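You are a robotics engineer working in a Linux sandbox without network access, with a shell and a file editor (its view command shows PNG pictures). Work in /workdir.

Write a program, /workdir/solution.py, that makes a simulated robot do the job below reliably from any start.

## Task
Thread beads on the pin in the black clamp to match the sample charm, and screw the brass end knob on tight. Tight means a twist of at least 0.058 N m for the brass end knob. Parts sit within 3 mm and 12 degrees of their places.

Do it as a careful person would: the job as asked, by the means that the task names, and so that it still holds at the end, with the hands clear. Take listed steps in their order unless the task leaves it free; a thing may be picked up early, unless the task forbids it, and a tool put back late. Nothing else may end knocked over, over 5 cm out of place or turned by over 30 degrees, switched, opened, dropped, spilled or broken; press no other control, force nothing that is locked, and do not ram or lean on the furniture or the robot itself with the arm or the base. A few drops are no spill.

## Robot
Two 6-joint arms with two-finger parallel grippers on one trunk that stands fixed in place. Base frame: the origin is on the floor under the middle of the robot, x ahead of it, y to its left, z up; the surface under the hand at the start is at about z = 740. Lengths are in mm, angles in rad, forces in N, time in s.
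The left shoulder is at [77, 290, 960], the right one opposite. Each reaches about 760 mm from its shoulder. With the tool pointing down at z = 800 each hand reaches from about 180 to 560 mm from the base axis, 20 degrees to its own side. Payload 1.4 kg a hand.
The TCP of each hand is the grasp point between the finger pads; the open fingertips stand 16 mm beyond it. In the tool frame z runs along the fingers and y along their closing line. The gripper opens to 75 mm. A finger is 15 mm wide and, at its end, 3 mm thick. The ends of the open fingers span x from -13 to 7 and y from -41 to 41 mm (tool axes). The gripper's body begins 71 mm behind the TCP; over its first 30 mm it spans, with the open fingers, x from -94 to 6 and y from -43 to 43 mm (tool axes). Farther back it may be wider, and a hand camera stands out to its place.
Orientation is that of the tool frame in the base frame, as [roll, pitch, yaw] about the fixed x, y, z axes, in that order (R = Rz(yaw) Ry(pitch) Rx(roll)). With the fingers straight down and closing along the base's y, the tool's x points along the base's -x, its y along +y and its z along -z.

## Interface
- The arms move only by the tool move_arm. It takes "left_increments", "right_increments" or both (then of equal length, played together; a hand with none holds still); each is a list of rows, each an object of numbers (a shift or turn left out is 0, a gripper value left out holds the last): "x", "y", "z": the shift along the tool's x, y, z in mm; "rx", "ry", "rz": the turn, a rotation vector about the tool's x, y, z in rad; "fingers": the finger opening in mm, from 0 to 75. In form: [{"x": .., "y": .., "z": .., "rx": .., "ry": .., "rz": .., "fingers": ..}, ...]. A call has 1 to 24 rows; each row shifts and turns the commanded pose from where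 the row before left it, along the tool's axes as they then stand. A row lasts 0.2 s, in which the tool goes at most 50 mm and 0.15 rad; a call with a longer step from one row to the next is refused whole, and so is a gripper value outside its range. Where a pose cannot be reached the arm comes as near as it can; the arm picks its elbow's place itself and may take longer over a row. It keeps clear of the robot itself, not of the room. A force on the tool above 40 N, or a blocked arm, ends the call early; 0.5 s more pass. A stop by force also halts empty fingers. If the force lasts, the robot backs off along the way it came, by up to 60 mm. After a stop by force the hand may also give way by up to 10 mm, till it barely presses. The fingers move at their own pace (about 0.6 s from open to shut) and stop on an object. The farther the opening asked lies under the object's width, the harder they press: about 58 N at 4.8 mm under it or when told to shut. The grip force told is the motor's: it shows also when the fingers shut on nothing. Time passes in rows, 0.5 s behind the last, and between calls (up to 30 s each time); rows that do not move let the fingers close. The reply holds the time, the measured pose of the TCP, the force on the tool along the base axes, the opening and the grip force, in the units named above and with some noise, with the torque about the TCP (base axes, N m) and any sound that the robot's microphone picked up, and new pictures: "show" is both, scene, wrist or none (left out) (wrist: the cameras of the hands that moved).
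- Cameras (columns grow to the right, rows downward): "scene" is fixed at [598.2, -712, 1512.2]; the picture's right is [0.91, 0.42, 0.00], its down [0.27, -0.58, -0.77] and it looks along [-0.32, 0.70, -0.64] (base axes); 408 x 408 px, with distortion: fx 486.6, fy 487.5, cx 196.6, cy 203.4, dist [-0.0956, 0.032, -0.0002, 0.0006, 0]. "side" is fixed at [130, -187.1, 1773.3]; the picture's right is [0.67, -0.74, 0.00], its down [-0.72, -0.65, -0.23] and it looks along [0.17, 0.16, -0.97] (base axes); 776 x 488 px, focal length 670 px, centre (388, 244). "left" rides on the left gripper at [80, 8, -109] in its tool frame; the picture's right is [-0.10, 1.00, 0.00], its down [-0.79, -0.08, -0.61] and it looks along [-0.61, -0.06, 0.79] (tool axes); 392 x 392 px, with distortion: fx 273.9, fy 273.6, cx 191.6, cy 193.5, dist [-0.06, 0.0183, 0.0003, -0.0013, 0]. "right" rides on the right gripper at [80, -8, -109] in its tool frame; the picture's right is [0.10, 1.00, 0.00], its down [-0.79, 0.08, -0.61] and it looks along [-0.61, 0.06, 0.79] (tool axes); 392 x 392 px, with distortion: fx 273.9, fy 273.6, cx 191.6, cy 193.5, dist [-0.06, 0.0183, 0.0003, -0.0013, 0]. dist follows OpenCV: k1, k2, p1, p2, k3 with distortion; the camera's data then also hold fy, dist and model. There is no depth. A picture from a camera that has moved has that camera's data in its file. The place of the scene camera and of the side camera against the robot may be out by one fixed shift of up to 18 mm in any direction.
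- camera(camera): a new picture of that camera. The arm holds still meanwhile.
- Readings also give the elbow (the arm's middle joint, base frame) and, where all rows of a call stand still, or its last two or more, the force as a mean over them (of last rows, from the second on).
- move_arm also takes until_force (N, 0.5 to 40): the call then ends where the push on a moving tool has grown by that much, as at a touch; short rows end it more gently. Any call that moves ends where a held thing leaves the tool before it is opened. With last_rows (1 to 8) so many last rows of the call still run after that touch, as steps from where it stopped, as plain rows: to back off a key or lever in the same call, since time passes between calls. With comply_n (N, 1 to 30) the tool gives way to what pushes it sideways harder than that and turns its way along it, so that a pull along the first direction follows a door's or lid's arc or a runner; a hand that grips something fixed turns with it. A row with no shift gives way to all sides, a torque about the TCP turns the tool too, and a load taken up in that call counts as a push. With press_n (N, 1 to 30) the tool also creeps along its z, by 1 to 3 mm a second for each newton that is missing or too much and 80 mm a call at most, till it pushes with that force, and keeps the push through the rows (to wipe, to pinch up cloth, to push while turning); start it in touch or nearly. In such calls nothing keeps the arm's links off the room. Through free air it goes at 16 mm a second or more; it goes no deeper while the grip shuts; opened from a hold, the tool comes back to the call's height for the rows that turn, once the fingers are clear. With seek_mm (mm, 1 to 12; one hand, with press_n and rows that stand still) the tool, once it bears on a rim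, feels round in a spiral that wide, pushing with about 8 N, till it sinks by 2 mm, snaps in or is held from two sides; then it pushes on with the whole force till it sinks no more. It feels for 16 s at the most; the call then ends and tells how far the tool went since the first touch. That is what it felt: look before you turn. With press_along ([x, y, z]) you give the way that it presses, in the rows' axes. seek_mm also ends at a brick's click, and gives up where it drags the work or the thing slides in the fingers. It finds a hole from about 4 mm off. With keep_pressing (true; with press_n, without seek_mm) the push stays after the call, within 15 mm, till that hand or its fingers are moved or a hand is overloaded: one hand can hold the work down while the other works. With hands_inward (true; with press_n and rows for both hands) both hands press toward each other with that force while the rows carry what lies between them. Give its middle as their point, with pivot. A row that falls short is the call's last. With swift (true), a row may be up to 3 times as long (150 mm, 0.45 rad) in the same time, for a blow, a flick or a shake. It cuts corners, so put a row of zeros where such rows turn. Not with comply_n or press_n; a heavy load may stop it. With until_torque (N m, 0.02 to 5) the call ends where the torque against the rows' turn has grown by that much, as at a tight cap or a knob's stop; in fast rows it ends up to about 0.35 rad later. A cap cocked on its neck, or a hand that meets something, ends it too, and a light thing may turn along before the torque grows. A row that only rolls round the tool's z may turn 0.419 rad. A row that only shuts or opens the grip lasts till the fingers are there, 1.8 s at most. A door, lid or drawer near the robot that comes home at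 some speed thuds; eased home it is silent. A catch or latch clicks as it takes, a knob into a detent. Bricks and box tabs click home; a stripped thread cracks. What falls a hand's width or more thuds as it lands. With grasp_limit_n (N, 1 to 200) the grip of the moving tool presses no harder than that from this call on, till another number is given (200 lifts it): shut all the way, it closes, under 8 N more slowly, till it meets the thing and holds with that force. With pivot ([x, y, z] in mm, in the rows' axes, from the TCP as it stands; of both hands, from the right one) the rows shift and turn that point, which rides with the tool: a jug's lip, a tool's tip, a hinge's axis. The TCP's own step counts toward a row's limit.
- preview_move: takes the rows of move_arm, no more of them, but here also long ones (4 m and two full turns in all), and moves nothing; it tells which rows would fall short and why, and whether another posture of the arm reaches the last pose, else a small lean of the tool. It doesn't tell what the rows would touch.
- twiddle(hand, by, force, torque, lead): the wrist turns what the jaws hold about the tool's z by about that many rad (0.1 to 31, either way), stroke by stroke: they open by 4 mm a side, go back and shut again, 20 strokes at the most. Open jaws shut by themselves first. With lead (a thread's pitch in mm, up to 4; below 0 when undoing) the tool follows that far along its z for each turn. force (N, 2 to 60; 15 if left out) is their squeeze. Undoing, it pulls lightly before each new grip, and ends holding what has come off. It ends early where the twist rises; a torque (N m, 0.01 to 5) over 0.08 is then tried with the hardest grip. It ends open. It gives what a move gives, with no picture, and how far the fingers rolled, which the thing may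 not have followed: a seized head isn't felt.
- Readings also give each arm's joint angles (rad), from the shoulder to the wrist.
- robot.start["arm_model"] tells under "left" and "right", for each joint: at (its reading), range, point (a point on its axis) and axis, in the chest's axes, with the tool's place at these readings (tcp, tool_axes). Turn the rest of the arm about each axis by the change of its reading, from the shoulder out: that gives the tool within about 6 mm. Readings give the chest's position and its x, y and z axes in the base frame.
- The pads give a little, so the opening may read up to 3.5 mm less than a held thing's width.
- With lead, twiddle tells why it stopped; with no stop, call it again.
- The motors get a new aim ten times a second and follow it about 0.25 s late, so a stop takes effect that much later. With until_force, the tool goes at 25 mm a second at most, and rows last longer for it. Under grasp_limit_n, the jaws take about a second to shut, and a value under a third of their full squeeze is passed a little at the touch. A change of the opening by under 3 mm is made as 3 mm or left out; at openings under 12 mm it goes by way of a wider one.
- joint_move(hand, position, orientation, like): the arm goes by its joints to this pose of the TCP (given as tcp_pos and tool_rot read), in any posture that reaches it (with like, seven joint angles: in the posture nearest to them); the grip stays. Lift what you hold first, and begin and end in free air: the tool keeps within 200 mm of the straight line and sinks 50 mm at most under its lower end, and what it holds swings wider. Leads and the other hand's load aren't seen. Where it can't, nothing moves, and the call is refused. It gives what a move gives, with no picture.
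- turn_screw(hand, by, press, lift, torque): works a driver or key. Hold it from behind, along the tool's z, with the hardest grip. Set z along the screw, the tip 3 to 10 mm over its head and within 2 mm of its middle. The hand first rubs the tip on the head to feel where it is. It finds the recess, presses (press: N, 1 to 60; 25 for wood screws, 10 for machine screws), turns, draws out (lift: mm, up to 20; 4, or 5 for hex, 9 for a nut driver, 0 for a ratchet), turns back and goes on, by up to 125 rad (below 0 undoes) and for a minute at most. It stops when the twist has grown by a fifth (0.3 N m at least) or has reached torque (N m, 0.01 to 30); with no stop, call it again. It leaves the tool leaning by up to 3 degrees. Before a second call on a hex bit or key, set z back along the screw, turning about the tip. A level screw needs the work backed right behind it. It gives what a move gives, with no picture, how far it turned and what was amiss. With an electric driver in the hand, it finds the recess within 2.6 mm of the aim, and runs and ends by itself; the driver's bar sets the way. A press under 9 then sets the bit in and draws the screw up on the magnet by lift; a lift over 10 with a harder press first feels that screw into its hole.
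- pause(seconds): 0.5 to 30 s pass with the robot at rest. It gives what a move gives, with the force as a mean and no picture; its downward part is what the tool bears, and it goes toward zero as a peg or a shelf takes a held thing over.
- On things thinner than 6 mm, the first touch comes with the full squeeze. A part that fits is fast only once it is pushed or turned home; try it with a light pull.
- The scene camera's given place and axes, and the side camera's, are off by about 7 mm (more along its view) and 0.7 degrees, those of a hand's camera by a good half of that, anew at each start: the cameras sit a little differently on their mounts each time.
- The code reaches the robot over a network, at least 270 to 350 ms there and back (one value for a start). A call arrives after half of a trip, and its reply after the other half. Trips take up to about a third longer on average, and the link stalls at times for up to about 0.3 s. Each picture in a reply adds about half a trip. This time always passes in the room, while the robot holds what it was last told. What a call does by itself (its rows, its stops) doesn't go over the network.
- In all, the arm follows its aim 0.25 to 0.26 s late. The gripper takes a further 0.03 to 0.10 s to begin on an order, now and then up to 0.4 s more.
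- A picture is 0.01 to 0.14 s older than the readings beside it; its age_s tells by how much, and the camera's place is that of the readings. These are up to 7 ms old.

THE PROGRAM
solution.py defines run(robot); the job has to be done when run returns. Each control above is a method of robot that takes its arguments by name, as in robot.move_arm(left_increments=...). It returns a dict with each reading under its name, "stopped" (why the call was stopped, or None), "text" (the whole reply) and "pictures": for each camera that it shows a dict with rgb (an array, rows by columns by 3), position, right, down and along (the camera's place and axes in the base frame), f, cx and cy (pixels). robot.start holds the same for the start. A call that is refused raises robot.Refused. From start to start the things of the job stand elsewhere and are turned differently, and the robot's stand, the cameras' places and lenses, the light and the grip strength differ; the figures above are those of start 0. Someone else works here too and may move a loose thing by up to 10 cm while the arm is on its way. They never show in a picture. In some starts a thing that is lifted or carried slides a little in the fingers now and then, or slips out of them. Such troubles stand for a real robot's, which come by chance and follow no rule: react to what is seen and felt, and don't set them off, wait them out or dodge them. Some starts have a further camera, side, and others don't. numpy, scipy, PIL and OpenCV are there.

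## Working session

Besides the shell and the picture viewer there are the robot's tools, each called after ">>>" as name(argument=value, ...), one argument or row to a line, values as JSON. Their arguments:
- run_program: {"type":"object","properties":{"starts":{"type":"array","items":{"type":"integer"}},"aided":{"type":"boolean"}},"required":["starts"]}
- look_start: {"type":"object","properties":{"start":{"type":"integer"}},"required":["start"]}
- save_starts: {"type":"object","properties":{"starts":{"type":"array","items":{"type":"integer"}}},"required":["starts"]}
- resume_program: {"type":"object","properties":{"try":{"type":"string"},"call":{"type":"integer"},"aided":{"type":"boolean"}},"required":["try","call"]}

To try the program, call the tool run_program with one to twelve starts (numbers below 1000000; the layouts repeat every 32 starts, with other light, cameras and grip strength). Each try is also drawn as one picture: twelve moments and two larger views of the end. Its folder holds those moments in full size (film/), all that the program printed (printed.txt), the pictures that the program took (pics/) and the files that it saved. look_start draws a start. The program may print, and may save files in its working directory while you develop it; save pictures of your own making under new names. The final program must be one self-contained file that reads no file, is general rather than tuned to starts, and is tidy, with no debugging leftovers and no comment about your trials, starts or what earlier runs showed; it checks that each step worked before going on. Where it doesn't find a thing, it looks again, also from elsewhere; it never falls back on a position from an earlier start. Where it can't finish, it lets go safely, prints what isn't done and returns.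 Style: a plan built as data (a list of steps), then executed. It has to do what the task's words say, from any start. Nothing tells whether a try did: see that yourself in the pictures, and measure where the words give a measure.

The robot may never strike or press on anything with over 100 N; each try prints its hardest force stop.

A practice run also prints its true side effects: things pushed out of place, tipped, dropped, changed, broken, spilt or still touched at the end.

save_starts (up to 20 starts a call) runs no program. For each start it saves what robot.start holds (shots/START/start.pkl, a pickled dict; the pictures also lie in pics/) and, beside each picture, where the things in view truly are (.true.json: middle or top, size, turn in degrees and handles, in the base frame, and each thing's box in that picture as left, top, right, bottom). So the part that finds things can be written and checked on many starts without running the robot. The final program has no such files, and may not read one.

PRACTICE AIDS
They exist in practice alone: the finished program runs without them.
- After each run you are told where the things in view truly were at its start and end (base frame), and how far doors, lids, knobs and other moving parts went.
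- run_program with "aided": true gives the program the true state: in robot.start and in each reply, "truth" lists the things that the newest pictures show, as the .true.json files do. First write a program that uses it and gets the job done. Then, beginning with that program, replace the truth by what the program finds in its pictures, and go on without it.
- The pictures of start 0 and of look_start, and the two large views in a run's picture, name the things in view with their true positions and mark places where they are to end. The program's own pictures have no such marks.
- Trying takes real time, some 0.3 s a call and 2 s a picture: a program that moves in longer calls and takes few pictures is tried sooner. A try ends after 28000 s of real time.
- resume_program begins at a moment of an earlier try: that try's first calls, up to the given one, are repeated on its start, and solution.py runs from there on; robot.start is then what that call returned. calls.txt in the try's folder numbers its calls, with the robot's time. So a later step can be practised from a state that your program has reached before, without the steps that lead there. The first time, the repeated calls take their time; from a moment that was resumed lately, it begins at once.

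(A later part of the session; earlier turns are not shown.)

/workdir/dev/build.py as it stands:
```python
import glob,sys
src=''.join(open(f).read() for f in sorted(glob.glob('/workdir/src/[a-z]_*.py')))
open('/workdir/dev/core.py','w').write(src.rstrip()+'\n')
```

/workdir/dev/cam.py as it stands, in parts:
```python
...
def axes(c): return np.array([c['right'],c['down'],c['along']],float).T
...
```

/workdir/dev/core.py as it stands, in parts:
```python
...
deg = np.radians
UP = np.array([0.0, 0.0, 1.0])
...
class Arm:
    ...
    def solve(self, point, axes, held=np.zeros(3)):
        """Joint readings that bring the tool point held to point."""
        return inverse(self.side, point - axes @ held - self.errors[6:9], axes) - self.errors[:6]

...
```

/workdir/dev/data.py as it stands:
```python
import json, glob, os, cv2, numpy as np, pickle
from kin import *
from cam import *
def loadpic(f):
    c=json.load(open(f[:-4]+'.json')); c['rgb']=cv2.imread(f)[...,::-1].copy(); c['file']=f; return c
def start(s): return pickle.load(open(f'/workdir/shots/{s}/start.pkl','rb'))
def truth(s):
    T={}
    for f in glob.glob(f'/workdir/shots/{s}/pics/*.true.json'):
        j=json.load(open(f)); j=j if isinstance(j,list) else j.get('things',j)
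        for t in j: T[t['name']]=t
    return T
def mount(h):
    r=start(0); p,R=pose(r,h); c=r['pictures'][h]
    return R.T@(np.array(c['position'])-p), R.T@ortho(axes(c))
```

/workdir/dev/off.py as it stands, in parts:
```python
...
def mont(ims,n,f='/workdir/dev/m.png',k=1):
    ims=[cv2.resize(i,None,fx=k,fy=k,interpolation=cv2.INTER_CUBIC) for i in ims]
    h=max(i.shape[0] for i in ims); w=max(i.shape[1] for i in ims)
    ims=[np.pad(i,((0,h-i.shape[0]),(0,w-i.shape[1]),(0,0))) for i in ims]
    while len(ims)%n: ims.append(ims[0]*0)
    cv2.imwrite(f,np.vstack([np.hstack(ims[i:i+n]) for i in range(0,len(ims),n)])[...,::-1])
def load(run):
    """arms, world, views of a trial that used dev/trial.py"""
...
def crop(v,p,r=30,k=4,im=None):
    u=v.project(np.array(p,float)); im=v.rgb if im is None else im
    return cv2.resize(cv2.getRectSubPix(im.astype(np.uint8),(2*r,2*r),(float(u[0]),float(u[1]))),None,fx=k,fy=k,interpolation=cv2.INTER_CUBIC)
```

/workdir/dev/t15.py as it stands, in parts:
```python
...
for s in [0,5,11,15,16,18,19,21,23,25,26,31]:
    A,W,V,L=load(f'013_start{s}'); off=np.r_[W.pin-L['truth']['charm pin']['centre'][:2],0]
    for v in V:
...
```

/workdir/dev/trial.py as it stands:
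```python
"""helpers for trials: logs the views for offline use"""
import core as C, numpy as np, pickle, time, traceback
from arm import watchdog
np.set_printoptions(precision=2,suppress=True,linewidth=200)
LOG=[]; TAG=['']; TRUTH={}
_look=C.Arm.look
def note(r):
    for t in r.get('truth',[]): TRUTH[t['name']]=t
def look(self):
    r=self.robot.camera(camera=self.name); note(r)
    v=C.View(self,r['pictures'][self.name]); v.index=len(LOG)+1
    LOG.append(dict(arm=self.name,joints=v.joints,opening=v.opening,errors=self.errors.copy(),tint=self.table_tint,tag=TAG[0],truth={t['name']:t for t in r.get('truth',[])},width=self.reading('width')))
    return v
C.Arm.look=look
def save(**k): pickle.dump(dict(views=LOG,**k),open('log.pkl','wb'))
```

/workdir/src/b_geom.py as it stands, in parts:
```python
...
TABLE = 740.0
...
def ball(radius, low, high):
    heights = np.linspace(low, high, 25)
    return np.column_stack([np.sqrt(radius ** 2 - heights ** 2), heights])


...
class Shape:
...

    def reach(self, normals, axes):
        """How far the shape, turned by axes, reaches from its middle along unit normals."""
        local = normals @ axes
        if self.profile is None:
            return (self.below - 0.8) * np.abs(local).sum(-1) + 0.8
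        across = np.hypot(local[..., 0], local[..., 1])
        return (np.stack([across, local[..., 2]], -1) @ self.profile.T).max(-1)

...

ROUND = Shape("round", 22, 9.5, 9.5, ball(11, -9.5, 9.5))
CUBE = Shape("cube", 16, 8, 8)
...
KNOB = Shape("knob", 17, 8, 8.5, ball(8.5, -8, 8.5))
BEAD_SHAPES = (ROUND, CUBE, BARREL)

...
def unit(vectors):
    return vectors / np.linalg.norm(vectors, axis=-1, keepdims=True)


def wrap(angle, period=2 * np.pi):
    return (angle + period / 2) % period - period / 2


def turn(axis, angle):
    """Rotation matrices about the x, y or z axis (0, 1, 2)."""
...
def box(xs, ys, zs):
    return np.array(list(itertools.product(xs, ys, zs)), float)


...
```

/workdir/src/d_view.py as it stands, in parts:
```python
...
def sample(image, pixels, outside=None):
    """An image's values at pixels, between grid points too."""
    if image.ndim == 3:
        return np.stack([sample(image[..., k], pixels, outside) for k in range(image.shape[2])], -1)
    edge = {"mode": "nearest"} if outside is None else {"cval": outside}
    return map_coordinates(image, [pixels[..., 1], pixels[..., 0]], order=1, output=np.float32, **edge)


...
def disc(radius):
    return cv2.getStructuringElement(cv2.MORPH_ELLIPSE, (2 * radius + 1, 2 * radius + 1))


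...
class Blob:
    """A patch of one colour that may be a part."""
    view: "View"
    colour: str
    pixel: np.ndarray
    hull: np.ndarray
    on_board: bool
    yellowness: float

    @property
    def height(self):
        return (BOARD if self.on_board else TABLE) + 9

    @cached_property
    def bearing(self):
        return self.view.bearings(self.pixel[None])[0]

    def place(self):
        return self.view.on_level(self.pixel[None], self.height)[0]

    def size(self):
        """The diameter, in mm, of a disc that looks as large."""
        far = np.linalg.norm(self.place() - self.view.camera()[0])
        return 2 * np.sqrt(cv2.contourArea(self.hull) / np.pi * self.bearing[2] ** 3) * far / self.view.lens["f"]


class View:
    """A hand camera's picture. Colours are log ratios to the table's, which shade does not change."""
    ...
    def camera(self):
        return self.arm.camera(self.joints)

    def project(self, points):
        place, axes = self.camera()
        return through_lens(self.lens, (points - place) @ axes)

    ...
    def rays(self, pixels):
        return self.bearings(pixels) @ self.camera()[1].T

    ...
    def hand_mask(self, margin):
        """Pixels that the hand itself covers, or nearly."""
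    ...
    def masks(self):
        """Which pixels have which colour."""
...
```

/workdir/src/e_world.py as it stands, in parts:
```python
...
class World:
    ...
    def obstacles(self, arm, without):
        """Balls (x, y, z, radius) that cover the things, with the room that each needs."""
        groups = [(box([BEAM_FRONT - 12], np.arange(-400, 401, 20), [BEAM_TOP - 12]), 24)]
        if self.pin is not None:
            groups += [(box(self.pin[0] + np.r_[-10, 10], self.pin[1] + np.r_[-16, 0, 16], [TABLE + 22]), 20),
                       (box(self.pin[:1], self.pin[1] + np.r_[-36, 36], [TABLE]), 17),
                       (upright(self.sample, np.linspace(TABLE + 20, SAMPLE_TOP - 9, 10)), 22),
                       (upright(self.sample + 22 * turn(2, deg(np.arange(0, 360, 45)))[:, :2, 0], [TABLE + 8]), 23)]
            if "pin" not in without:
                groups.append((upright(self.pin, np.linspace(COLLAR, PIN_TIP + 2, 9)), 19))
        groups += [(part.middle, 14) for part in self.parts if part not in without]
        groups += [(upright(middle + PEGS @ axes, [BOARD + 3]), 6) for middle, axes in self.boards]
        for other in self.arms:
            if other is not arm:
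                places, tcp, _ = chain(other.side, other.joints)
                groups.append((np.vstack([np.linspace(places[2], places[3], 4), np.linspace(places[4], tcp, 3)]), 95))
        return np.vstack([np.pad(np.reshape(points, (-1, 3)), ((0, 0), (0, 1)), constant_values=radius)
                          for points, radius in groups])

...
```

View /workdir/dev/m.png

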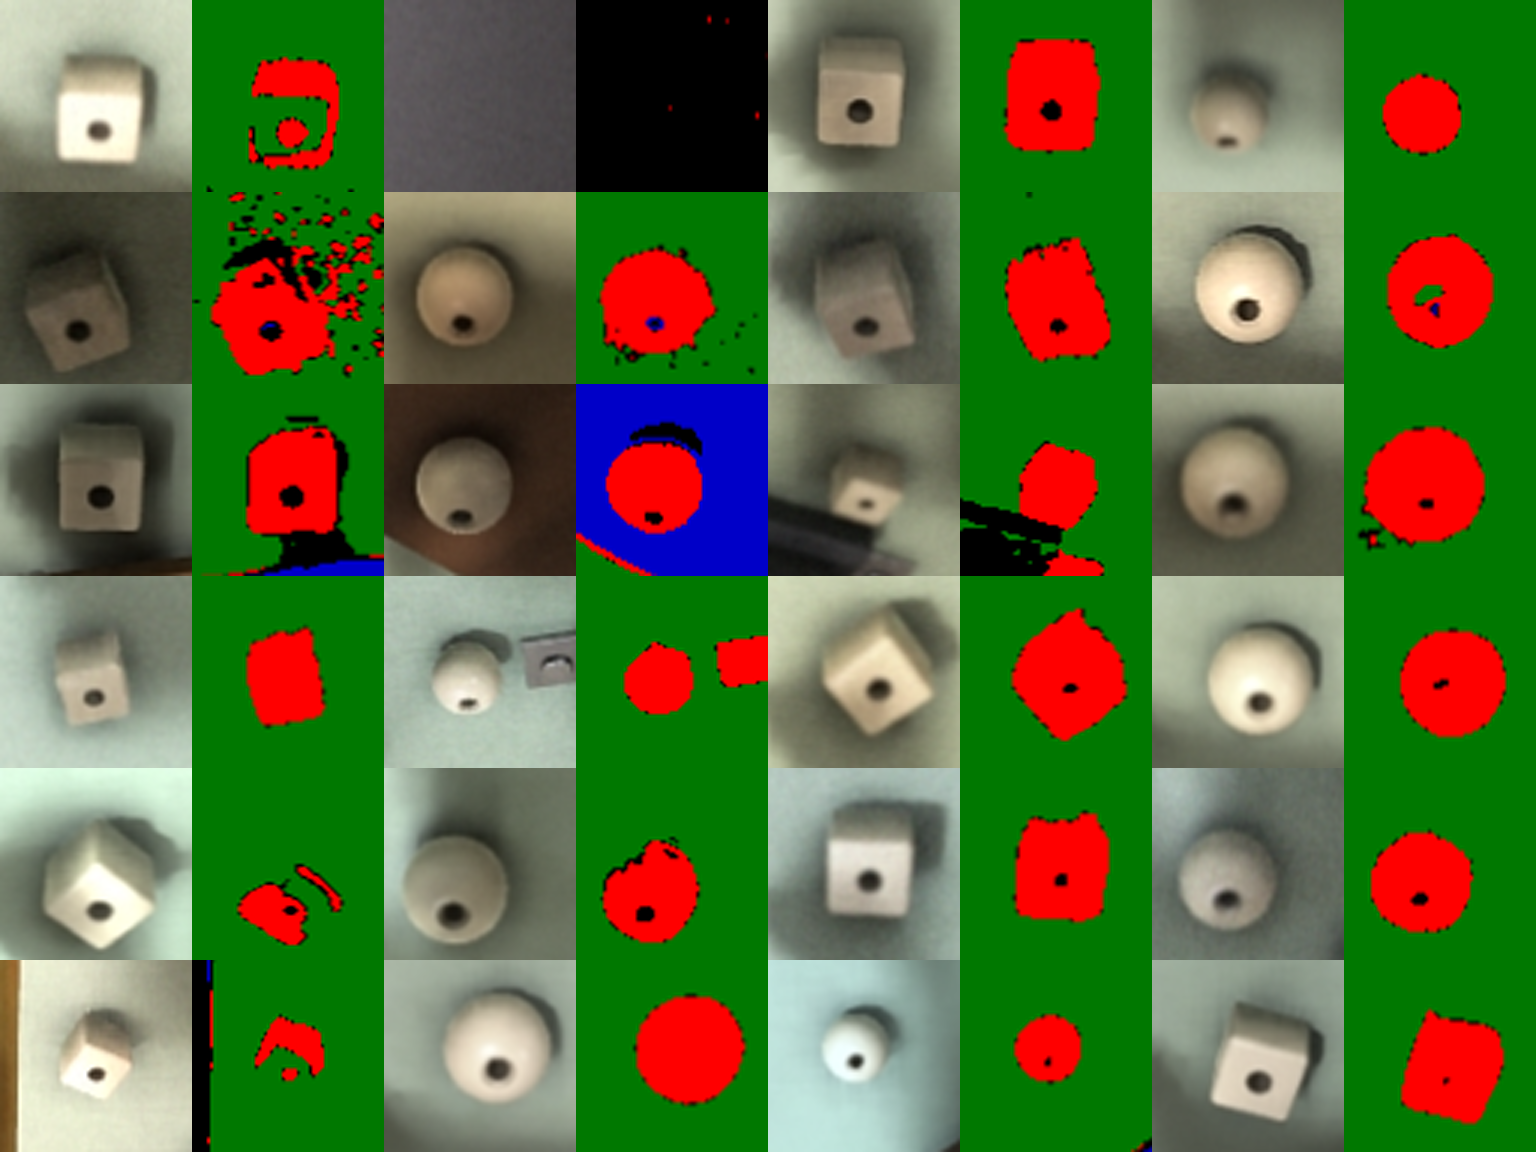

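```bash
cd /workdir; cat > src/f_fit.py <<'EOF'


# ---------------------------------------------------------------- measuring a part from close by

def along(axis, spin=0.0):
    """Axes whose third is the given unit vector: upright ones, spun and then tipped over the shortest way."""
    hinge = np.cross(UP, axis) + [1e-9, 0, 0]
    return Rotation.from_rotvec(unit(hinge) * np.arccos(np.clip(axis[2], -1, 1))).as_matrix() @ turn(2, spin)


def outline(view, shape, middle, axes, count=48):
    """Pixels evenly spread round a shape's outline, and the outward normals there."""
    ring = cv2.convexHull(view.project(middle + shape.corners @ axes.T).astype(np.float32))[:, 0]
    ring = np.vstack([ring, ring[:1]])
    run = np.r_[0, np.cumsum(np.linalg.norm(np.diff(ring, axis=0), axis=1))]
    at = np.linspace(0, run[-1], count, endpoint=False) + [[-1], [0], [1]]
    before, pixels, after = np.stack([np.interp(at % run[-1], run, values) for values in ring.T], -1)
    return pixels, unit(after - before)[:, ::-1] * (1, -1)


def edge_strength(view, pixels, normals):
    """How fast the colour changes across the normals, as a share of the brightness per pixel."""
    slope = sample(view.slopes, pixels).reshape(pixels.shape[:-1] + (2, 3))
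    return np.linalg.norm((slope * normals[..., None]).sum(-2), axis=-1)


def snap(view, pixels, normals, span):
    """The whole-pixel shift that lays an outline best on the picture's edges, and how well."""
    shifts = box(*[np.arange(-span, span + 1)] * 2, [0])[:, :2]
    moved = pixels + shifts[:, None]
    strength, seen = edge_strength(view, moved, normals), sample(view.open, moved, 0)
    score = (seen * strength / (strength + 0.05)).sum(1) / (seen.sum(1) + 2)
    return shifts[score.argmax()], score.max()


def edges(view, pixels, normals, span):
    """How far along each normal the nearest clear edge lies, and how much each may be trusted."""
    steps = np.arange(-span - 1, span + 1.01, 0.25)
    line = pixels[:, None] + steps[:, None] * normals[:, None]
    strength = edge_strength(view, line, normals[:, None])
    rows, peak = np.arange(len(pixels)), (strength * np.exp(-0.5 * (steps / span) ** 2))[:, 4:-4].argmax(1) + 4
    near = peak[:, None] + np.arange(-4, 5)
    bump = np.maximum(strength[rows[:, None], near] - 0.6 * strength[rows, peak, None], 0) + 1e-9
    trust = strength[rows, peak] / (strength[rows, peak] + 0.04) * (sample(view.open, line, 0).min(1) > 0.5)
    return (bump * steps[near]).sum(1) / bump.sum(1), trust


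def fit_outline(view, pixels, normals):
    """Shift and swell an outline onto the edges; returns the shift, the swell and each point's misfit and trust."""
    design, change = np.column_stack([normals, np.ones(len(normals))]), np.zeros(3)
    for span in (2.0, 1.25):
        offsets, trust = edges(view, pixels + change[:2] + change[2] * normals, normals, span)
        offsets = offsets + design @ change
        for _ in range(4):
            weighed = design.T * trust / (1 + ((offsets - design @ change) / (0.3 * span)) ** 2)
            change = np.linalg.solve(weighed @ design + np.diag([0.01, 0.01, 2.0]), weighed @ offsets)
    return change[:2], change[2], offsets - design @ change, trust


def colour_spot(view, colour, point, span):
    """The pixel near point's where a bead-sized patch of the colour lies, and how fully it fills it."""
    pixel = view.project(point)
    scale = view.lens["f"] / np.linalg.norm(point - view.camera()[0])
    mask = (view.masks[colour] & view.open).astype(np.float32)
    inner, outer = (disc(int(round(radius * scale))).astype(np.float32) for radius in (10, 14))
    core = cv2.filter2D(mask, -1, inner) / inner.sum()
    score = core - 0.5 * (cv2.filter2D(mask, -1, outer) - core * inner.sum()) / (outer.sum() - inner.sum())
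    rows, columns = np.indices(mask.shape)
    apart = np.hypot(columns - pixel[0], rows - pixel[1]) / (span * scale)
    score = np.where(apart < 1, cv2.GaussianBlur(score, (0, 0), 2) - 0.05 * apart ** 2, -1)
    row, column = np.unravel_index(score.argmax(), score.shape)
    return np.array([column, row], float), score.max()


def moved_to(view, point, pixel):
    """The point as far from the camera that shows at pixel."""
    place = view.camera()[0]
    return place + view.rays(pixel[None])[0] * np.linalg.norm(point - place)
EOF
python - <<'EOF'
f='/workdir/src/b_geom.py'; s=open(f).read()
a=s.index('    def reach(self'); b=s.index('ROUND = Shape')
s=s[:a]+'''    @cached_property
    def corners(self):
        """Points whose hull is the upright shape."""
        if self.profile is None:
            signs = np.array(list(itertools.product((-1, 1), repeat=3)))
            return np.vstack([signs * (self.below - 0.5 + 0.5 * np.eye(3)[k]) for k in range(3)])
        return np.array([(r * np.cos(a), r * np.sin(a), z)
                         for r, z in self.profile for a in deg(np.arange(0, 360, 12))])


'''+s[b:]
s=s.replace("np.linspace(low, high, 25)","radius * np.sin(np.linspace(np.arcsin(low / radius), np.arcsin(high / radius), 13))")
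open(f,'w').write(s)
f='/workdir/src/d_view.py'; s=open(f).read()
s=s.replace('''    @cached_property
    def light(self):''','''    @cached_property
    def open(self):
        return ~self.hand_mask(1)

    @cached_property
    def slopes(self):
        """Slopes along columns and rows of the brightness and of two colour differences, over the brightness."""
        smooth = cv2.GaussianBlur(self.rgb, (0, 0), 0.7)
        planes = smooth @ np.array([[0.33, 1.5, 0], [0.34, -1.5, -1.5], [0.33, 0, 1.5]], np.float32)
        bright = cv2.GaussianBlur(planes[..., 0], (0, 0), 5)[..., None] + 25
        return np.dstack(np.gradient(planes, axis=(1, 0))) / bright

    @cached_property
    def light(self):''')
open(f,'w').write(s)
EOF
python dev/build.py
cat > dev/t16.py <<'EOF'
# residuals of upright shapes against direction: learn the profiles
from off import *
import matplotlib; matplotlib.use('Agg'); import matplotlib.pyplot as plt
R={k:[] for k in ('round','barrel','knob','cube')}; SH=dict(round=C.ROUND,barrel=C.BARREL,knob=C.KNOB,cube=C.CUBE); SW={k:[] for k in R}
for s in [0,5,11,15,16,18,19,21,23,25,26,31]:
    A,W,V,L=load(f'013_start{s}'); off=np.r_[W.pin-L['truth']['charm pin']['centre'][:2],0]
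    for v in V:
        t=v.meta['truth'].get(v.tag)
        if not t or t['tilt']>1: continue
        w=v.tag.split(); k='knob' if 'knob' in w else w[1]; col={'brass':'gold','yellow':'gold'}.get(w[0],w[0])
        c=t['centre']+off; c[2]=(748 if c[2]>753 else 740)+SH[k].below; ax=C.turn(2,C.deg(t['yaw']))
        px,sc=C.colour_spot(v,col,c,12)
        if sc<0.2: print('no',s,v.tag,sc); continue
        m=C.moved_to(v,c,px); P,N=C.outline(v,SH[k],m,ax); sh,q=C.snap(v,P,N,5)
        d,sw,res,tr=C.fit_outline(v,P+sh,N); dist=np.linalg.norm(c-v.camera()[0]); mm=dist/v.lens['f']
        SW[k].append((sw,q,np.sqrt((np.minimum(res**2,.5)*tr).sum()/tr.sum()),np.linalg.norm(sh+d)))
        r0=v.rays(P+sh); r1=v.rays(P+sh+N); n=C.unit(r1-r0); R[k]+=[(np.degrees(np.arcsin(a[2])),(e+sw)*mm) for a,e,w_ in zip(n,res,tr) if w_>0.5]
fig,ax=plt.subplots(1,4,figsize=(16,4))
for a,k in zip(ax,R):
    r=np.array(R[k]); a.plot(r[:,0],r[:,1],'.',ms=1); a.set_title(k); a.set_ylim(-1.5,1.5); a.grid()
    print(k,np.percentile(SW[k],[2,10,50,90,98],axis=0).T)
plt.savefig('m.png',dpi=80)
EOF
cd dev; timeout 500 python t16.py
```

```text
Traceback (most recent call last):
  File "/workdir/dev/t16.py", line 3, in <module>
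    import matplotlib; matplotlib.use('Agg'); import matplotlib.pyplot as plt
    ^^^^^^^^^^^^^^^^^
ModuleNotFoundError: No module named 'matplotlib'
```

View /workdir/dev/m.png

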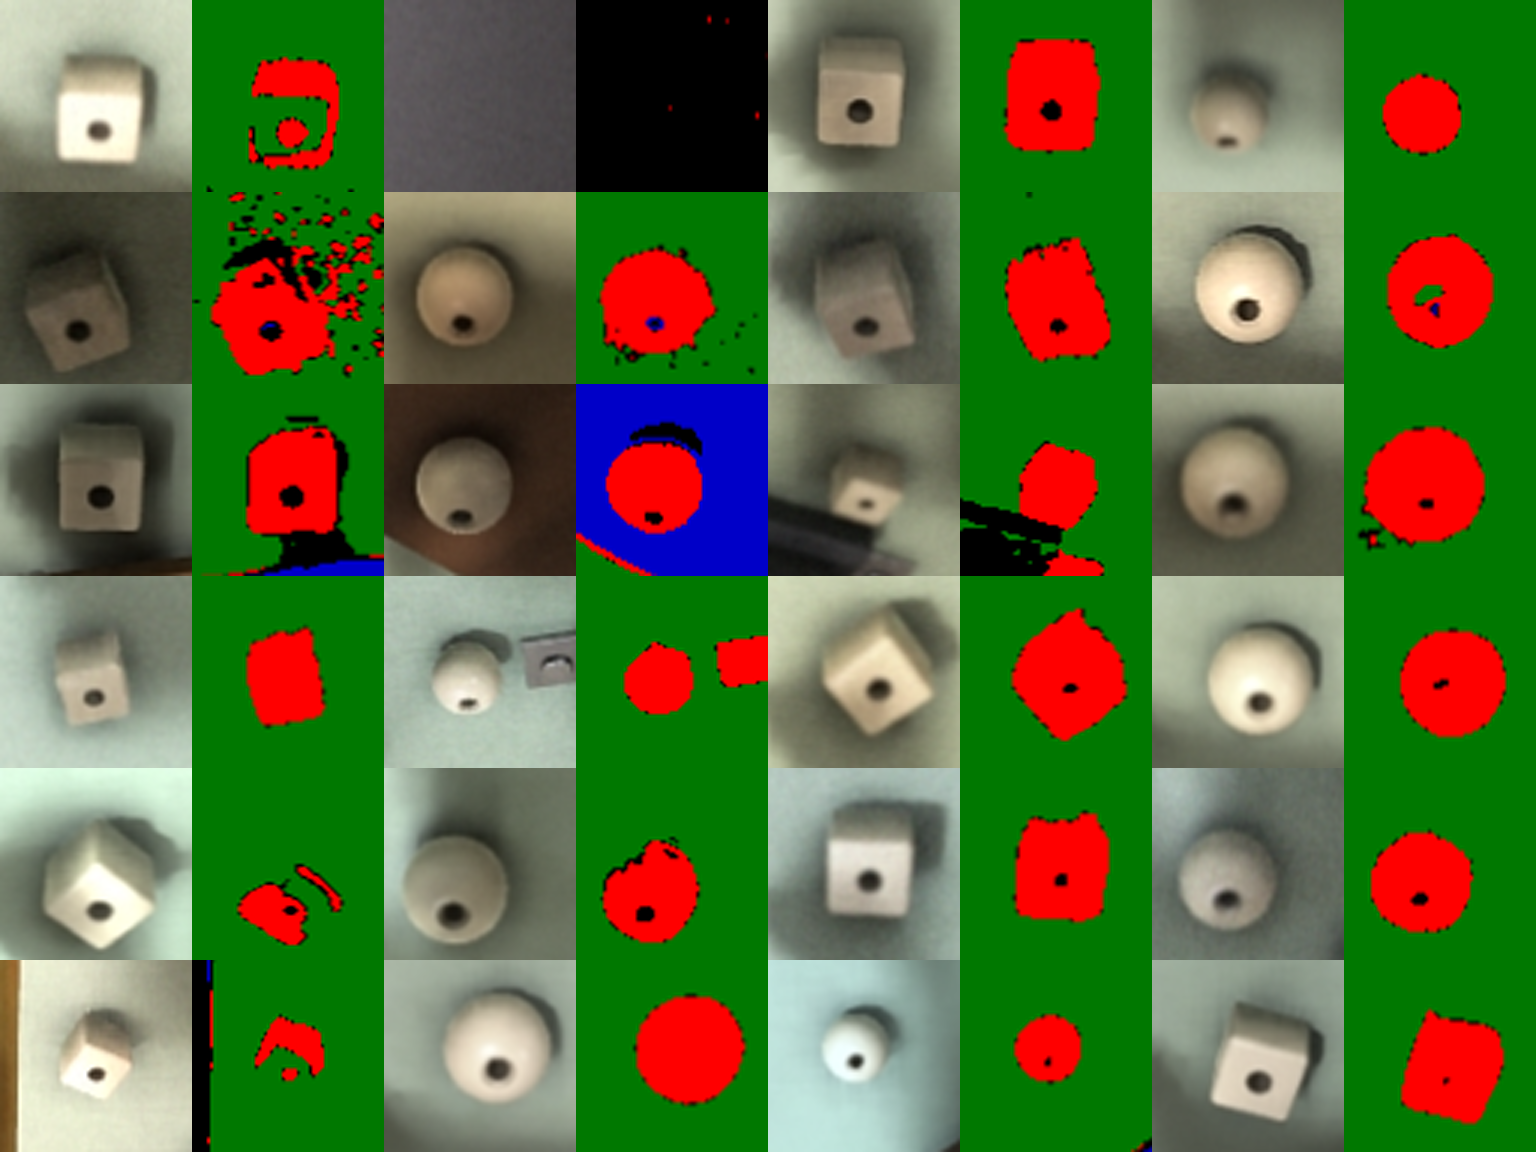

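```bash
cd /workdir/dev; python - <<'EOF'
s=open('t16.py').read()
s=s.replace("import matplotlib; matplotlib.use('Agg'); import matplotlib.pyplot as plt\n","")
s=s[:s.index('fig,ax')]+'''for k in R:
    r=np.array(R[k]); print(k,[(b,round(float(np.median(r[abs(r[:,0]-b)<5,1])),2)) for b in range(-70,71,10) if (abs(r[:,0]-b)<5).sum()>8])
    print(np.percentile(SW[k],[2,10,50,90,98],axis=0).T)
'''
open('t16.py','w').write(s)
EOF
timeout 500 python t16.py
```

```text
no 0 red round bead -3.6571488031101784e-05
no 0 cream round bead -0.00032514777746054
no 0 cream round bead 0.0011656963022959796
no 18 cream cube bead 0.019129515408860154
no 23 cream cube bead 0.0534869761723072
no 23 cream round bead 0.1780571998872104
no 31 cream cube bead -8.569734818158056e-05
round [(-60, -0.11), (-50, -0.87), (-40, -0.74), (-30, -0.68), (-20, -0.64), (-10, -0.66), (0, -0.68), (10, -0.67), (20, -0.64), (30, -0.66), (40, -0.66), (50, -0.69), (60, -0.61)]
[[-1.47 -1.26 -0.92 -0.39  0.37]
 [ 0.51  0.57  0.73  0.77  0.78]
 [ 0.1   0.11  0.15  0.33  0.48]
 [ 0.05  0.13  0.6   1.58  3.47]]
barrel [(-40, 0.72), (-30, 0.33), (-20, 0.1), (-10, -0.07), (0, -0.18), (10, -0.26), (20, -0.07), (30, 0.19), (40, 0.12), (50, -0.04), (60, -0.12)]
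[[-0.47 -0.31 -0.06  0.21  0.39]
 [ 0.65  0.68  0.76  0.8   0.81]
 [ 0.19  0.21  0.3   0.4   0.42]
 [ 0.19  0.41  1.02  1.61  2.02]]
knob [(-40, 0.47), (-30, 0.44), (-20, 0.33), (-10, 0.14), (0, 0.02), (10, 0.08), (20, 0.26), (30, 0.36), (40, 0.41), (50, 0.41)]
[[0.01 0.11 0.33 0.54 0.6 ]
 [0.62 0.67 0.72 0.74 0.74]
 [0.17 0.19 0.24 0.32 0.39]
 [0.25 0.61 1.22 2.35 2.82]]
cube [(-50, -0.1), (-40, -0.46), (-30, -0.31), (-20, -0.39), (-10, -0.46), (0, -0.39), (10, -0.35), (20, -0.38), (30, -0.34), (40, -0.38), (50, -0.42)]
[[-1.01 -0.89 -0.49 -0.12 -0.02]
 [ 0.51  0.58  0.71  0.76  0.78]
 [ 0.18  0.2   0.27  0.33  0.39]
 [ 0.3   0.85  1.94  3.33  4.89]]
```

```bash
cd /workdir/dev; cat > t17.py <<'EOF'
from off import *
ims=[];im2=[]
for s in [0,11,15,21,25,31]:
    A,W,V,L=load(f'013_start{s}')
    v=[v for v in V if v.tag=='sample'][1]; ims.append(crop(v,np.r_[W.sample,903],20,6)); im2.append(cv2.resize(cv2.getRectSubPix(v.rgb.astype(np.uint8),(120,270),tuple(map(float,v.project(np.r_[W.sample,835])))),None,fx=2,fy=2,interpolation=cv2.INTER_CUBIC))
    v=[v for v in V if v.tag=='pin'][1]; ims.append(crop(v,np.r_[W.pin,897],20,6))
cv2.imwrite('m.png',np.vstack([np.hstack(ims[::2]),np.hstack(im2),np.hstack(ims[1::2])])[...,::-1])
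EOF
timeout 500 python t17.py
```

```text
(no output)
```

View /workdir/dev/m.png

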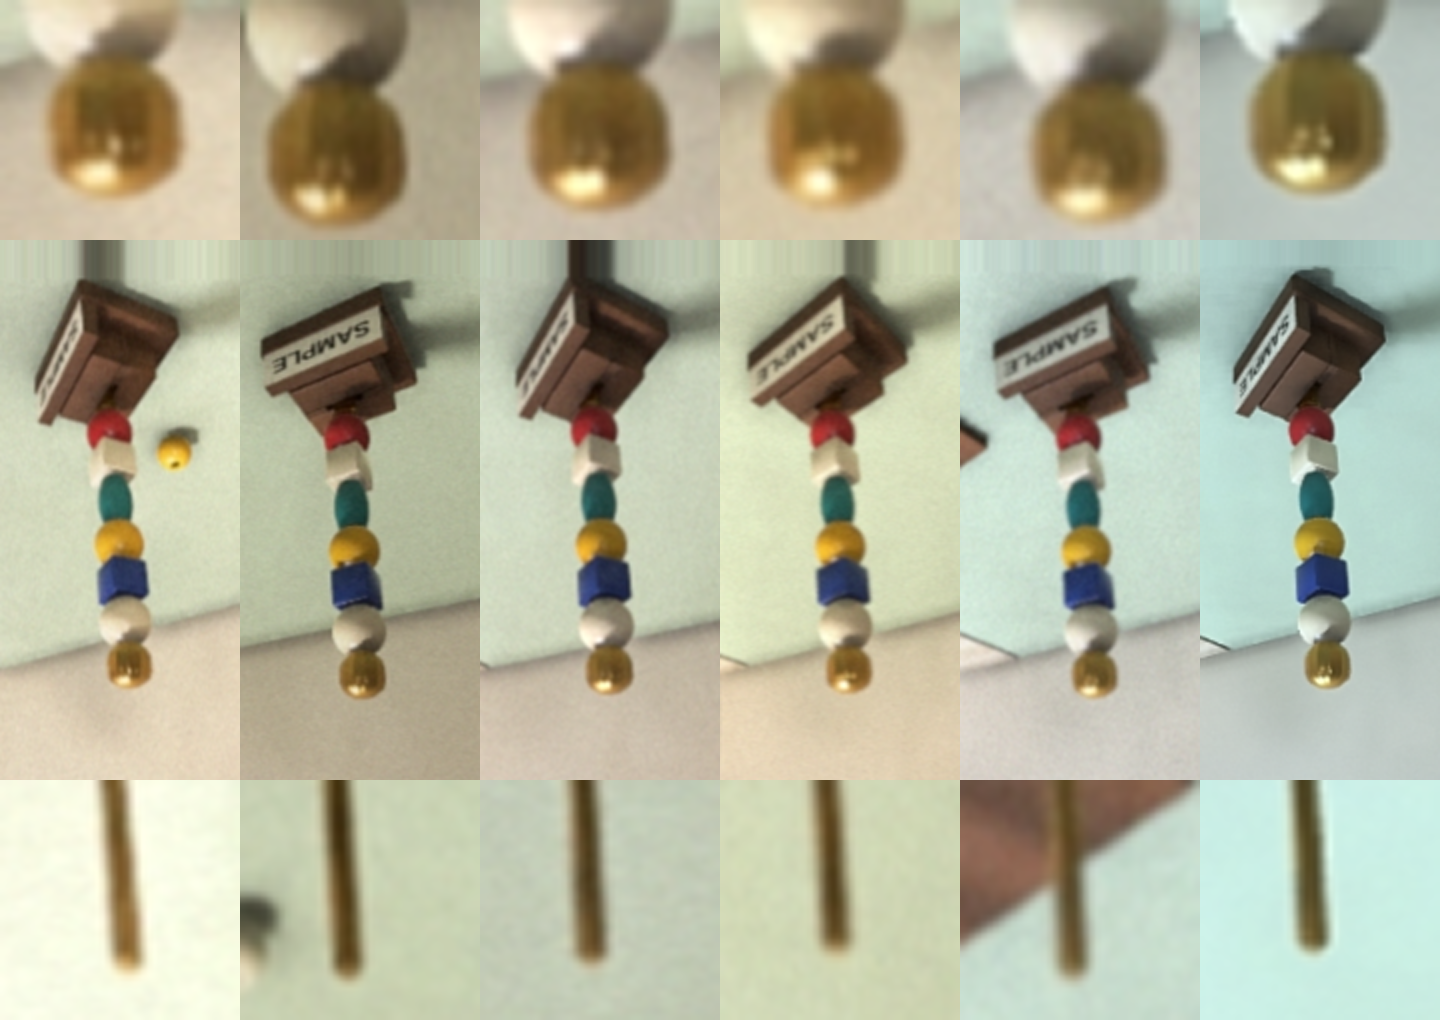

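```bash
cd /workdir; python - <<'EOF'
f='/workdir/src/b_geom.py'; s=open(f).read()
a=s.index('ROUND = Shape'); b=s.index('BEAD_SHAPES =')
s=s[:a]+'''ROUND = Shape("round", 21, 9.5, 9.5, ball(10.35, -9.5, 9.5))
CUBE = Shape("cube", 16, 8, 8)
BARREL = Shape("barrel", 15, 11, 11, np.array([(7.2 - 2.3 * z * z, 10.8 * z) for z in np.linspace(-1, 1, 7)]))
KNOB = Shape("knob", 17, 8.3, 8.5, np.array([(4.3, -8.3), (6.7, -6.3), (8.5, -3.5), (8.5, 3.6), (7.6, 5.2),
                                             (6.2, 6.6), (4.2, 7.8), (2, 8.4)]))
'''+s[b:]
s=s.replace("signs * (self.below - 0.5 + 0.5 * np.eye(3)[k])","signs * (self.below - 1 + 0.9 * np.eye(3)[k])")
open(f,'w').write(s)
f='/workdir/src/e_world.py'; s=open(f).read()
s=s.replace("[:, :2, 0], [TABLE + 8]), 23)]","[:, :2, 0], [TABLE + 6, TABLE + 22]), 23)]")
open(f,'w').write(s)
f='/workdir/src/f_fit.py'; s=open(f).read()
s+='''

def place_in(view, shape, middle, axes, span):
    """Lay a shape on a picture near middle; returns where it then lies and how ill it fits."""
    pixels, normals = outline(view, shape, middle, axes)
    shift = snap(view, pixels, normals, span)[0]
    fine, swell, misfit, trust = fit_outline(view, pixels + shift, normals)
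    seen = sample(view.open, pixels + shift, 0)
    fault = (trust * np.minimum((misfit + 0.4 * swell) ** 2, 1) + (seen - trust).clip(0) * 0.3).sum() / (seen.sum() + 1e-3)
    return moved_to(view, middle, view.project(middle) + shift + fine), fault if seen.mean() > 0.3 else 1.0


def hole_darkness(view, shape, middle, axes):
    """For hole axes (n by 3): how much darker than its rim the hole at the upper end looks, and how well it faces the camera."""
    across = unit(np.cross(axes, [0.6, 0.8, 1e-3]))
    angles = deg(np.arange(0, 360, 30))[:, None]
    spokes = np.cos(angles) * across[:, None] + np.sin(angles) * np.cross(axes, across)[:, None]
    ends = middle + shape.above * axes
    inner, rim = (view.project(ends[:, None] + radius * spokes) for radius in (1.1, 3.6))
    dark = 1 - sample(view.light, inner).mean(1) / (np.percentile(sample(view.light, rim), 35, axis=1) + 2)
    facing = (unit(view.camera()[0] - ends) * axes).sum(1) * sample(view.open, inner, 0).min(1)
    return dark, np.clip((facing - 0.1) / 0.5, 0, 1)


def hole_evidence(views, middles, shape, axes):
    """How much the dark spots in the views speak for each hole axis."""
    total = 0.0
    for view, middle in zip(views, middles):
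        for end in (-1,) if shape is KNOB else (-1, 1):
            dark, facing = hole_darkness(view, shape, middle, end * axes)
            total = total + np.sqrt(facing) * dark - 0.22 * facing
    return total


def cone(axis, step, count):
    """Unit vectors on a grid round axis."""
    grid = box(*[np.arange(-count, count + 1) * step] * 2, [1])
    return unit(grid) @ along(axis).T


def directions(step):
    """Unit vectors spread evenly all round."""
    heights = np.linspace(1, -1, int(4 * np.pi / step ** 2))
    angles = np.arange(len(heights)) * np.pi * (3 - np.sqrt(5))
    return np.column_stack([np.sqrt(1 - heights ** 2) * np.array([np.cos(angles), np.sin(angles)]).T.T[k] for k in (0, 1)] + [heights])


def recognise(views, middles, shapes):
    """The shape and axes that fit a part best, seen near middles in the views; also its place in each, and the misfit."""
    def fitted(shape, axes, starts, span):
        placed = [place_in(view, shape, middle, axes, span) for view, middle in zip(views, starts)]
        return np.mean([fault for _, fault in placed]), shape, axes, [middle for middle, _ in placed]

    def best(fits):
        return min(fits, key=lambda fit: fit[0])

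    lying = [along(turn(2, yaw)[:, 0]) for yaw in deg(np.arange(0, 180, 15))]
    guesses = {CUBE: turn(2, deg(np.arange(0, 90, 15))), BARREL: [np.eye(3), *lying]}
    fault, shape, axes, middles = best(fitted(shape, axes, middles, 5)
                                       for shape in shapes for axes in guesses.get(shape, [np.eye(3)]))
    for step in deg([5, 2.5, 1.2]):
        if shape is CUBE:
            options = [turn(2, change) @ axes for change in (-step, 0, step)]
        else:
            options = [along(axis) for axis in cone(axes[:, 2], step, 1)] if shape is BARREL and axes[2, 2] < 0.9 else [axes]
        fault, shape, axes, middles = best(fitted(shape, option, middles, 0) for option in options)
    if shape is CUBE:
        axes = np.roll(axes, 2 - hole_evidence(views, middles, shape, axes.T).argmax(), axis=1)
    if shape is ROUND:
        options = directions(deg(5))
        axis = options[hole_evidence(views, middles, shape, options).argmax()]
        options = cone(axis * np.sign(axis[2] + 1e-6), deg(1), 6)
        axis = options[hole_evidence(views, middles, shape, options).argmax()]
        shape.raw = None if False else None
        axes = along(axis)
        fault, shape, axes, middles = fitted(shape, axes, middles, 0)
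    return shape, axes, middles, fault


def meet(views, points, near, spread):
    """Where the lines of sight to points meet, given that it is within about spread of near; and how far they miss it."""
    total = np.diag(1 / np.broadcast_to(spread, 3) ** 2.0)
    pull, flats = total @ near, []
    for view, point in zip(views, points):
        ray = unit(point - view.camera()[0])
        flats.append(np.eye(3) - np.outer(ray, ray))
        total, pull = total + flats[-1] / 0.25 ** 2, pull + flats[-1] @ point / 0.25 ** 2
    found = np.linalg.solve(total, pull)
    return found, max(np.linalg.norm(flat @ (point - found)) for flat, point in zip(flats, points))


def pin_tip_in(view, tip, foot, span):
    """Where the pin's tip lies in a picture, as a point near tip, and how clearly it shows; the pin is bare down to foot."""
    scale = view.lens["f"] / np.linalg.norm(tip - view.camera()[0])
    start, way = view.project(tip), unit(view.project(foot) - view.project(tip))
    side = np.array([way[1], -way[0]])
    bare = min(np.linalg.norm(view.project(foot) - start), 30 * scale)
    reach = int(span * scale)
    downs, acrosses = np.arange(-reach - 12, reach + bare + 1), np.arange(-reach - 8, reach + 8.1, 0.25)
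    grid = start + downs[:, None, None] * way + acrosses[:, None] * side
    logs = np.log(sample(cv2.GaussianBlur(view.rgb, (0, 0), 0.6), grid) + 10)
    brass = cv2.blur(logs @ np.float32([0.35, 0.35, -1.2]), (int(6 * scale) | 1, 1))
    gap = int(12 * scale)
    ridge = np.minimum(brass - np.roll(brass, gap, 1), brass - np.roll(brass, -gap, 1)) * sample(view.open, grid, 0)
    level = np.clip(ridge / 0.25, -0.3, 1)
    sums = np.cumsum(level + 0.2 * np.clip(ridge, 0, 1), axis=0)
    length, rows = int(max(bare - 2, 4)), np.arange(11, 2 * reach + 13)
    near = min(length, 10)
    score = ((sums[rows + length] - sums[rows]) / length + (sums[rows + near] - sums[rows]) / near) / 2 - (sums[rows] - sums[rows - 8]) / 8
    score -= 0.2 * (downs[rows, None] ** 2 + acrosses ** 2) / reach ** 2
    row, column = np.unravel_index(score[:, 32:-32].argmax(), score[:, 32:-32].shape)
    clarity, row, column = score[row, column + 32], rows[row], column + 32
    columns = column + np.arange(-gap, gap + 1)
    strip = brass[row + 2:row + 1 + length, columns]
    strip = strip - np.linspace(strip[:, 0], strip[:, -1], len(columns)).T
    weights = np.maximum(strip - 0.35 * strip.max(1, keepdims=True), 0) + 1e-6
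    middles, runs = weights @ acrosses[columns] / weights.sum(1), np.arange(len(weights)) + 1.5
    trust = np.clip(ridge[row + 2:row + 1 + length, column] / 0.3, 0.01, 1)
    design, line = np.column_stack([np.ones(len(runs)), runs]), np.array([np.median(middles), 0])
    for _ in range(3):
        weighed = design.T * trust / (1 + ((middles - design @ line) / 0.3) ** 2)
        line = np.linalg.solve(weighed @ design + np.diag([0, 60]), weighed @ middles)
    profile = ridge[row - 4:row + 6, column]
    share = np.clip(profile / max(np.median(profile[-4:]), 0.05), 0, 1)
    end = downs[row + 3] + 0.5 - share[:-2].sum() + 0.8 * scale
    return moved_to(view, tip, start + end * way + line[0] * side), clarity
'''
s=s.replace("        shape.raw = None if False else None\n","")
s=s.replace("return np.column_stack([np.sqrt(1 - heights ** 2) * np.array([np.cos(angles), np.sin(angles)]).T.T[k] for k in (0, 1)] + [heights])","radii = np.sqrt(1 - heights ** 2)\n    return np.column_stack([radii * np.cos(angles), radii * np.sin(angles), heights])")
open(f,'w').write(s)
EOF
python dev/build.py
cat > dev/t18.py <<'EOF'
from off import *
import sys
from collections import defaultdict
E=defaultdict(list)
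for s in [0,5,11,15,16,18,19,21,23,25,26,31]:
    A,W,V,L=load(f'013_start{s}'); off=np.r_[W.pin-L['truth']['charm pin']['centre'][:2],0]
    for n in L['truth']:
        vs=[v for v in V if v.tag==n and n in v.meta['truth']]
        if not vs: continue
        t=vs[-1].meta['truth'][n]; w=n.split(); k='knob' if 'knob' in w else w[1]; col={'brass':'gold','yellow':'gold'}.get(w[0],w[0])
        c=t['centre']+off; sp=[C.colour_spot(v,col,c,14) for v in vs]; keep=[i for i,(p,f) in enumerate(sp) if f>0.1]
        if not keep: print(s,n,'not seen'); continue
        vs=[vs[i] for i in keep]; ms=[C.moved_to(v,c,sp[i][0]) for v,i in zip(vs,keep)]
        t0=time.process_time()
        shape,axes,ms,fault=C.recognise(vs,ms,C.BEAD_SHAPES+((C.KNOB,) if col=='gold' else ()))
        p,miss=C.meet(vs,ms,c,8); tilt=np.degrees(np.arccos(abs(axes[2,2]))); tt=min(t['tilt'],180-t['tilt'])
        yaw=C.wrap(np.degrees(np.arctan2(axes[1,0],axes[0,0]))-t['yaw'],90) if k=='cube' else 0
        E[k].append((fault,miss,p[2]-c[2],tilt-tt,yaw,time.process_time()-t0))
        if shape.name!=k or abs(tilt-tt)>7 or tt>1 or abs(yaw)>5 or fault>0.35: print(s,n,len(vs),shape.name,'fault %.2f miss %.1f tilt %.0f/%.0f yaw %.1f'%(fault,miss,tilt,tt,yaw))
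    vs=[v for v in V if v.tag=='pin']; tip=np.r_[W.pin,900]; r=[C.pin_tip_in(v,tip,np.r_[W.pin,783],10) for v in vs]
    p,miss=C.meet(vs,[x[0] for x in r],tip,8); print(s,'PIN',p-tip,'%.2f'%miss,np.array([x[1] for x in r]))
for k in E: print(k,np.percentile(E[k],[0,10,50,90,100],axis=0).T)
EOF
cd dev; timeout 550 python t18.py
```

```text
0 PIN [ 1.03 -0.51  3.32] 0.41 [1.03 1.05 1.06]
5 cream cube bead 3 barrel fault 0.34 miss 1.2 tilt 0/0 yaw 22.0
5 brass end knob 3 knob fault 0.17 miss 0.4 tilt 0/83 yaw 0.0
5 PIN [-2.73 -4.58  4.76] 0.15 [0.63 1.06 1.09]
11 yellow round bead 3 round fault 0.07 miss 1.1 tilt 74/74 yaw 0.0
11 PIN [ 1.53 -2.06  2.8 ] 1.05 [1.06 1.07 1.06]
15 red round bead 3 round fault 0.08 miss 0.7 tilt 73/74 yaw 0.0
15 cream cube bead 3 barrel fault 0.25 miss 4.6 tilt 84/0 yaw -9.6
15 PIN [-0.34 -1.07  3.2 ] 0.20 [1.   1.06 1.06]
16 red round bead 3 round fault 0.11 miss 0.7 tilt 70/74 yaw 0.0
16 PIN [-2.25 -0.17  2.07] 0.15 [1.08 1.13 1.09]
18 yellow round bead 3 round fault 0.13 miss 0.4 tilt 32/0 yaw 0.0
18 brass end knob 3 knob fault 0.12 miss 0.7 tilt 0/45 yaw 0.0
18 PIN [-0.34 -2.24  1.62] 2.23 [1.04 1.07 1.16]
19 PIN [ 1.88 -1.58 -0.73] 0.32 [1.11 1.12 1.36]
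21 red round bead 3 round fault 0.11 miss 0.5 tilt 57/43 yaw 0.0
21 PIN [-0.65  0.09  1.67] 0.81 [1.36 1.09 1.09]
23 red round bead 3 round fault 0.09 miss 1.2 tilt 55/41 yaw 0.0
23 PIN [ 1.23 -2.34  4.67] 0.43 [1.   1.02 0.89]
25 teal barrel bead 3 barrel fault 0.13 miss 0.2 tilt 86/84 yaw 0.0
25 PIN [-0.66 -0.54  5.01] 0.30 [0.98 0.97 1.02]
26 cream cube bead 3 barrel fault 0.29 miss 1.4 tilt 88/0 yaw -11.1
26 brass end knob 3 knob fault 0.13 miss 0.7 tilt 0/87 yaw 0.0
26 PIN [-3.89  1.25  3.28] 0.25 [1.06 1.15 1.14]
31 yellow round bead 3 round fault 0.08 miss 0.7 tilt 73/74 yaw 0.0
31 red cube bead 3 barrel fault 0.25 miss 3.6 tilt 85/0 yaw 12.7
31 PIN [ 0.08 -0.94  1.19] 0.53 [1.1  1.11 1.09]
round [[ 0.05  0.06  0.09  0.15  0.24]
 [ 0.    0.23  0.66  1.43  2.12]
 [-0.42  2.66  5.43  7.8   9.44]
 [-4.05  1.29  3.21  5.54 32.05]
 [ 0.    0.    0.    0.    0.  ]
 [ 0.1   0.26  0.28  0.29  0.3 ]]
cube [[  0.1    0.11   0.13   0.22   0.34]
 [  0.08   0.21   0.49   2.36   6.56]
 [  0.25   2.38   5.35   8.23  16.49]
 [  0.     0.     0.     0.    87.84]
 [-11.06  -0.6    0.     1.85  22.  ]
 [  0.17   0.23   0.26   0.29   0.39]]
barrel [[ 0.06  0.07  0.1   0.13  0.16]
 [ 0.01  0.18  0.55  0.95  1.37]
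 [-0.76  2.47  6.03  8.32  9.27]
 [ 0.    0.    0.    0.    2.16]
 [ 0.    0.    0.    0.    0.  ]
 [ 0.08  0.22  0.23  0.25  0.33]]
knob [[  0.09   0.09   0.11   0.16   0.18]
 [  0.15   0.23   0.72   1.15   1.2 ]
 [  2.38   4.     4.94   6.84   7.43]
 [-87.   -79.2    0.     0.     0.  ]
 [  0.     0.     0.     0.     0.  ]
 [  0.23   0.23   0.25   0.25   0.26]]
```

```bash
cd /workdir; cat > dev/t19.py <<'EOF'
from off import *
ims=[]
for s,n in [(5,'cream cube bead'),(15,'cream cube bead'),(26,'cream cube bead'),(31,'red cube bead'),(18,'yellow round bead'),(21,'red round bead'),(23,'red round bead'),(16,'red round bead')]:
    A,W,V,L=load(f'013_start{s}'); off=np.r_[W.pin-L['truth']['charm pin']['centre'][:2],0]
    vs=[v for v in V if v.tag==n and n in v.meta['truth']]
    t=vs[-1].meta['truth'][n]; w=n.split(); col={'brass':'gold','yellow':'gold'}.get(w[0],w[0])
    c=t['centre']+off; sp=[C.colour_spot(v,col,c,14) for v in vs]
    m0=[C.moved_to(v,c,p[0]) for v,p in zip(vs,sp)]
    shape,axes,ms,fault=C.recognise(vs,m0,C.BEAD_SHAPES)
    for v,m,mm,p in zip(vs,ms,m0,sp):
        im=crop(v,c,26,5); u=v.project(c); f=lambda q:tuple(np.round((q-u+25.5)*5+2).astype(int).tolist())
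        for q in C.outline(v,shape,m,axes)[0]: cv2.circle(im,f(q),1,(0,255,0),-1)
        cv2.circle(im,f(p[0]),3,(255,0,255),-1); cv2.circle(im,f(v.project(m+axes[:,2]*shape.above)),2,(0,255,255),-1); cv2.putText(im,'%.2f'%p[1],(3,15),0,0.5,(255,255,0))
        ims.append(im)
mont(ims,6)
EOF
cd dev; timeout 550 python t19.py
```

```text
(no output)
```

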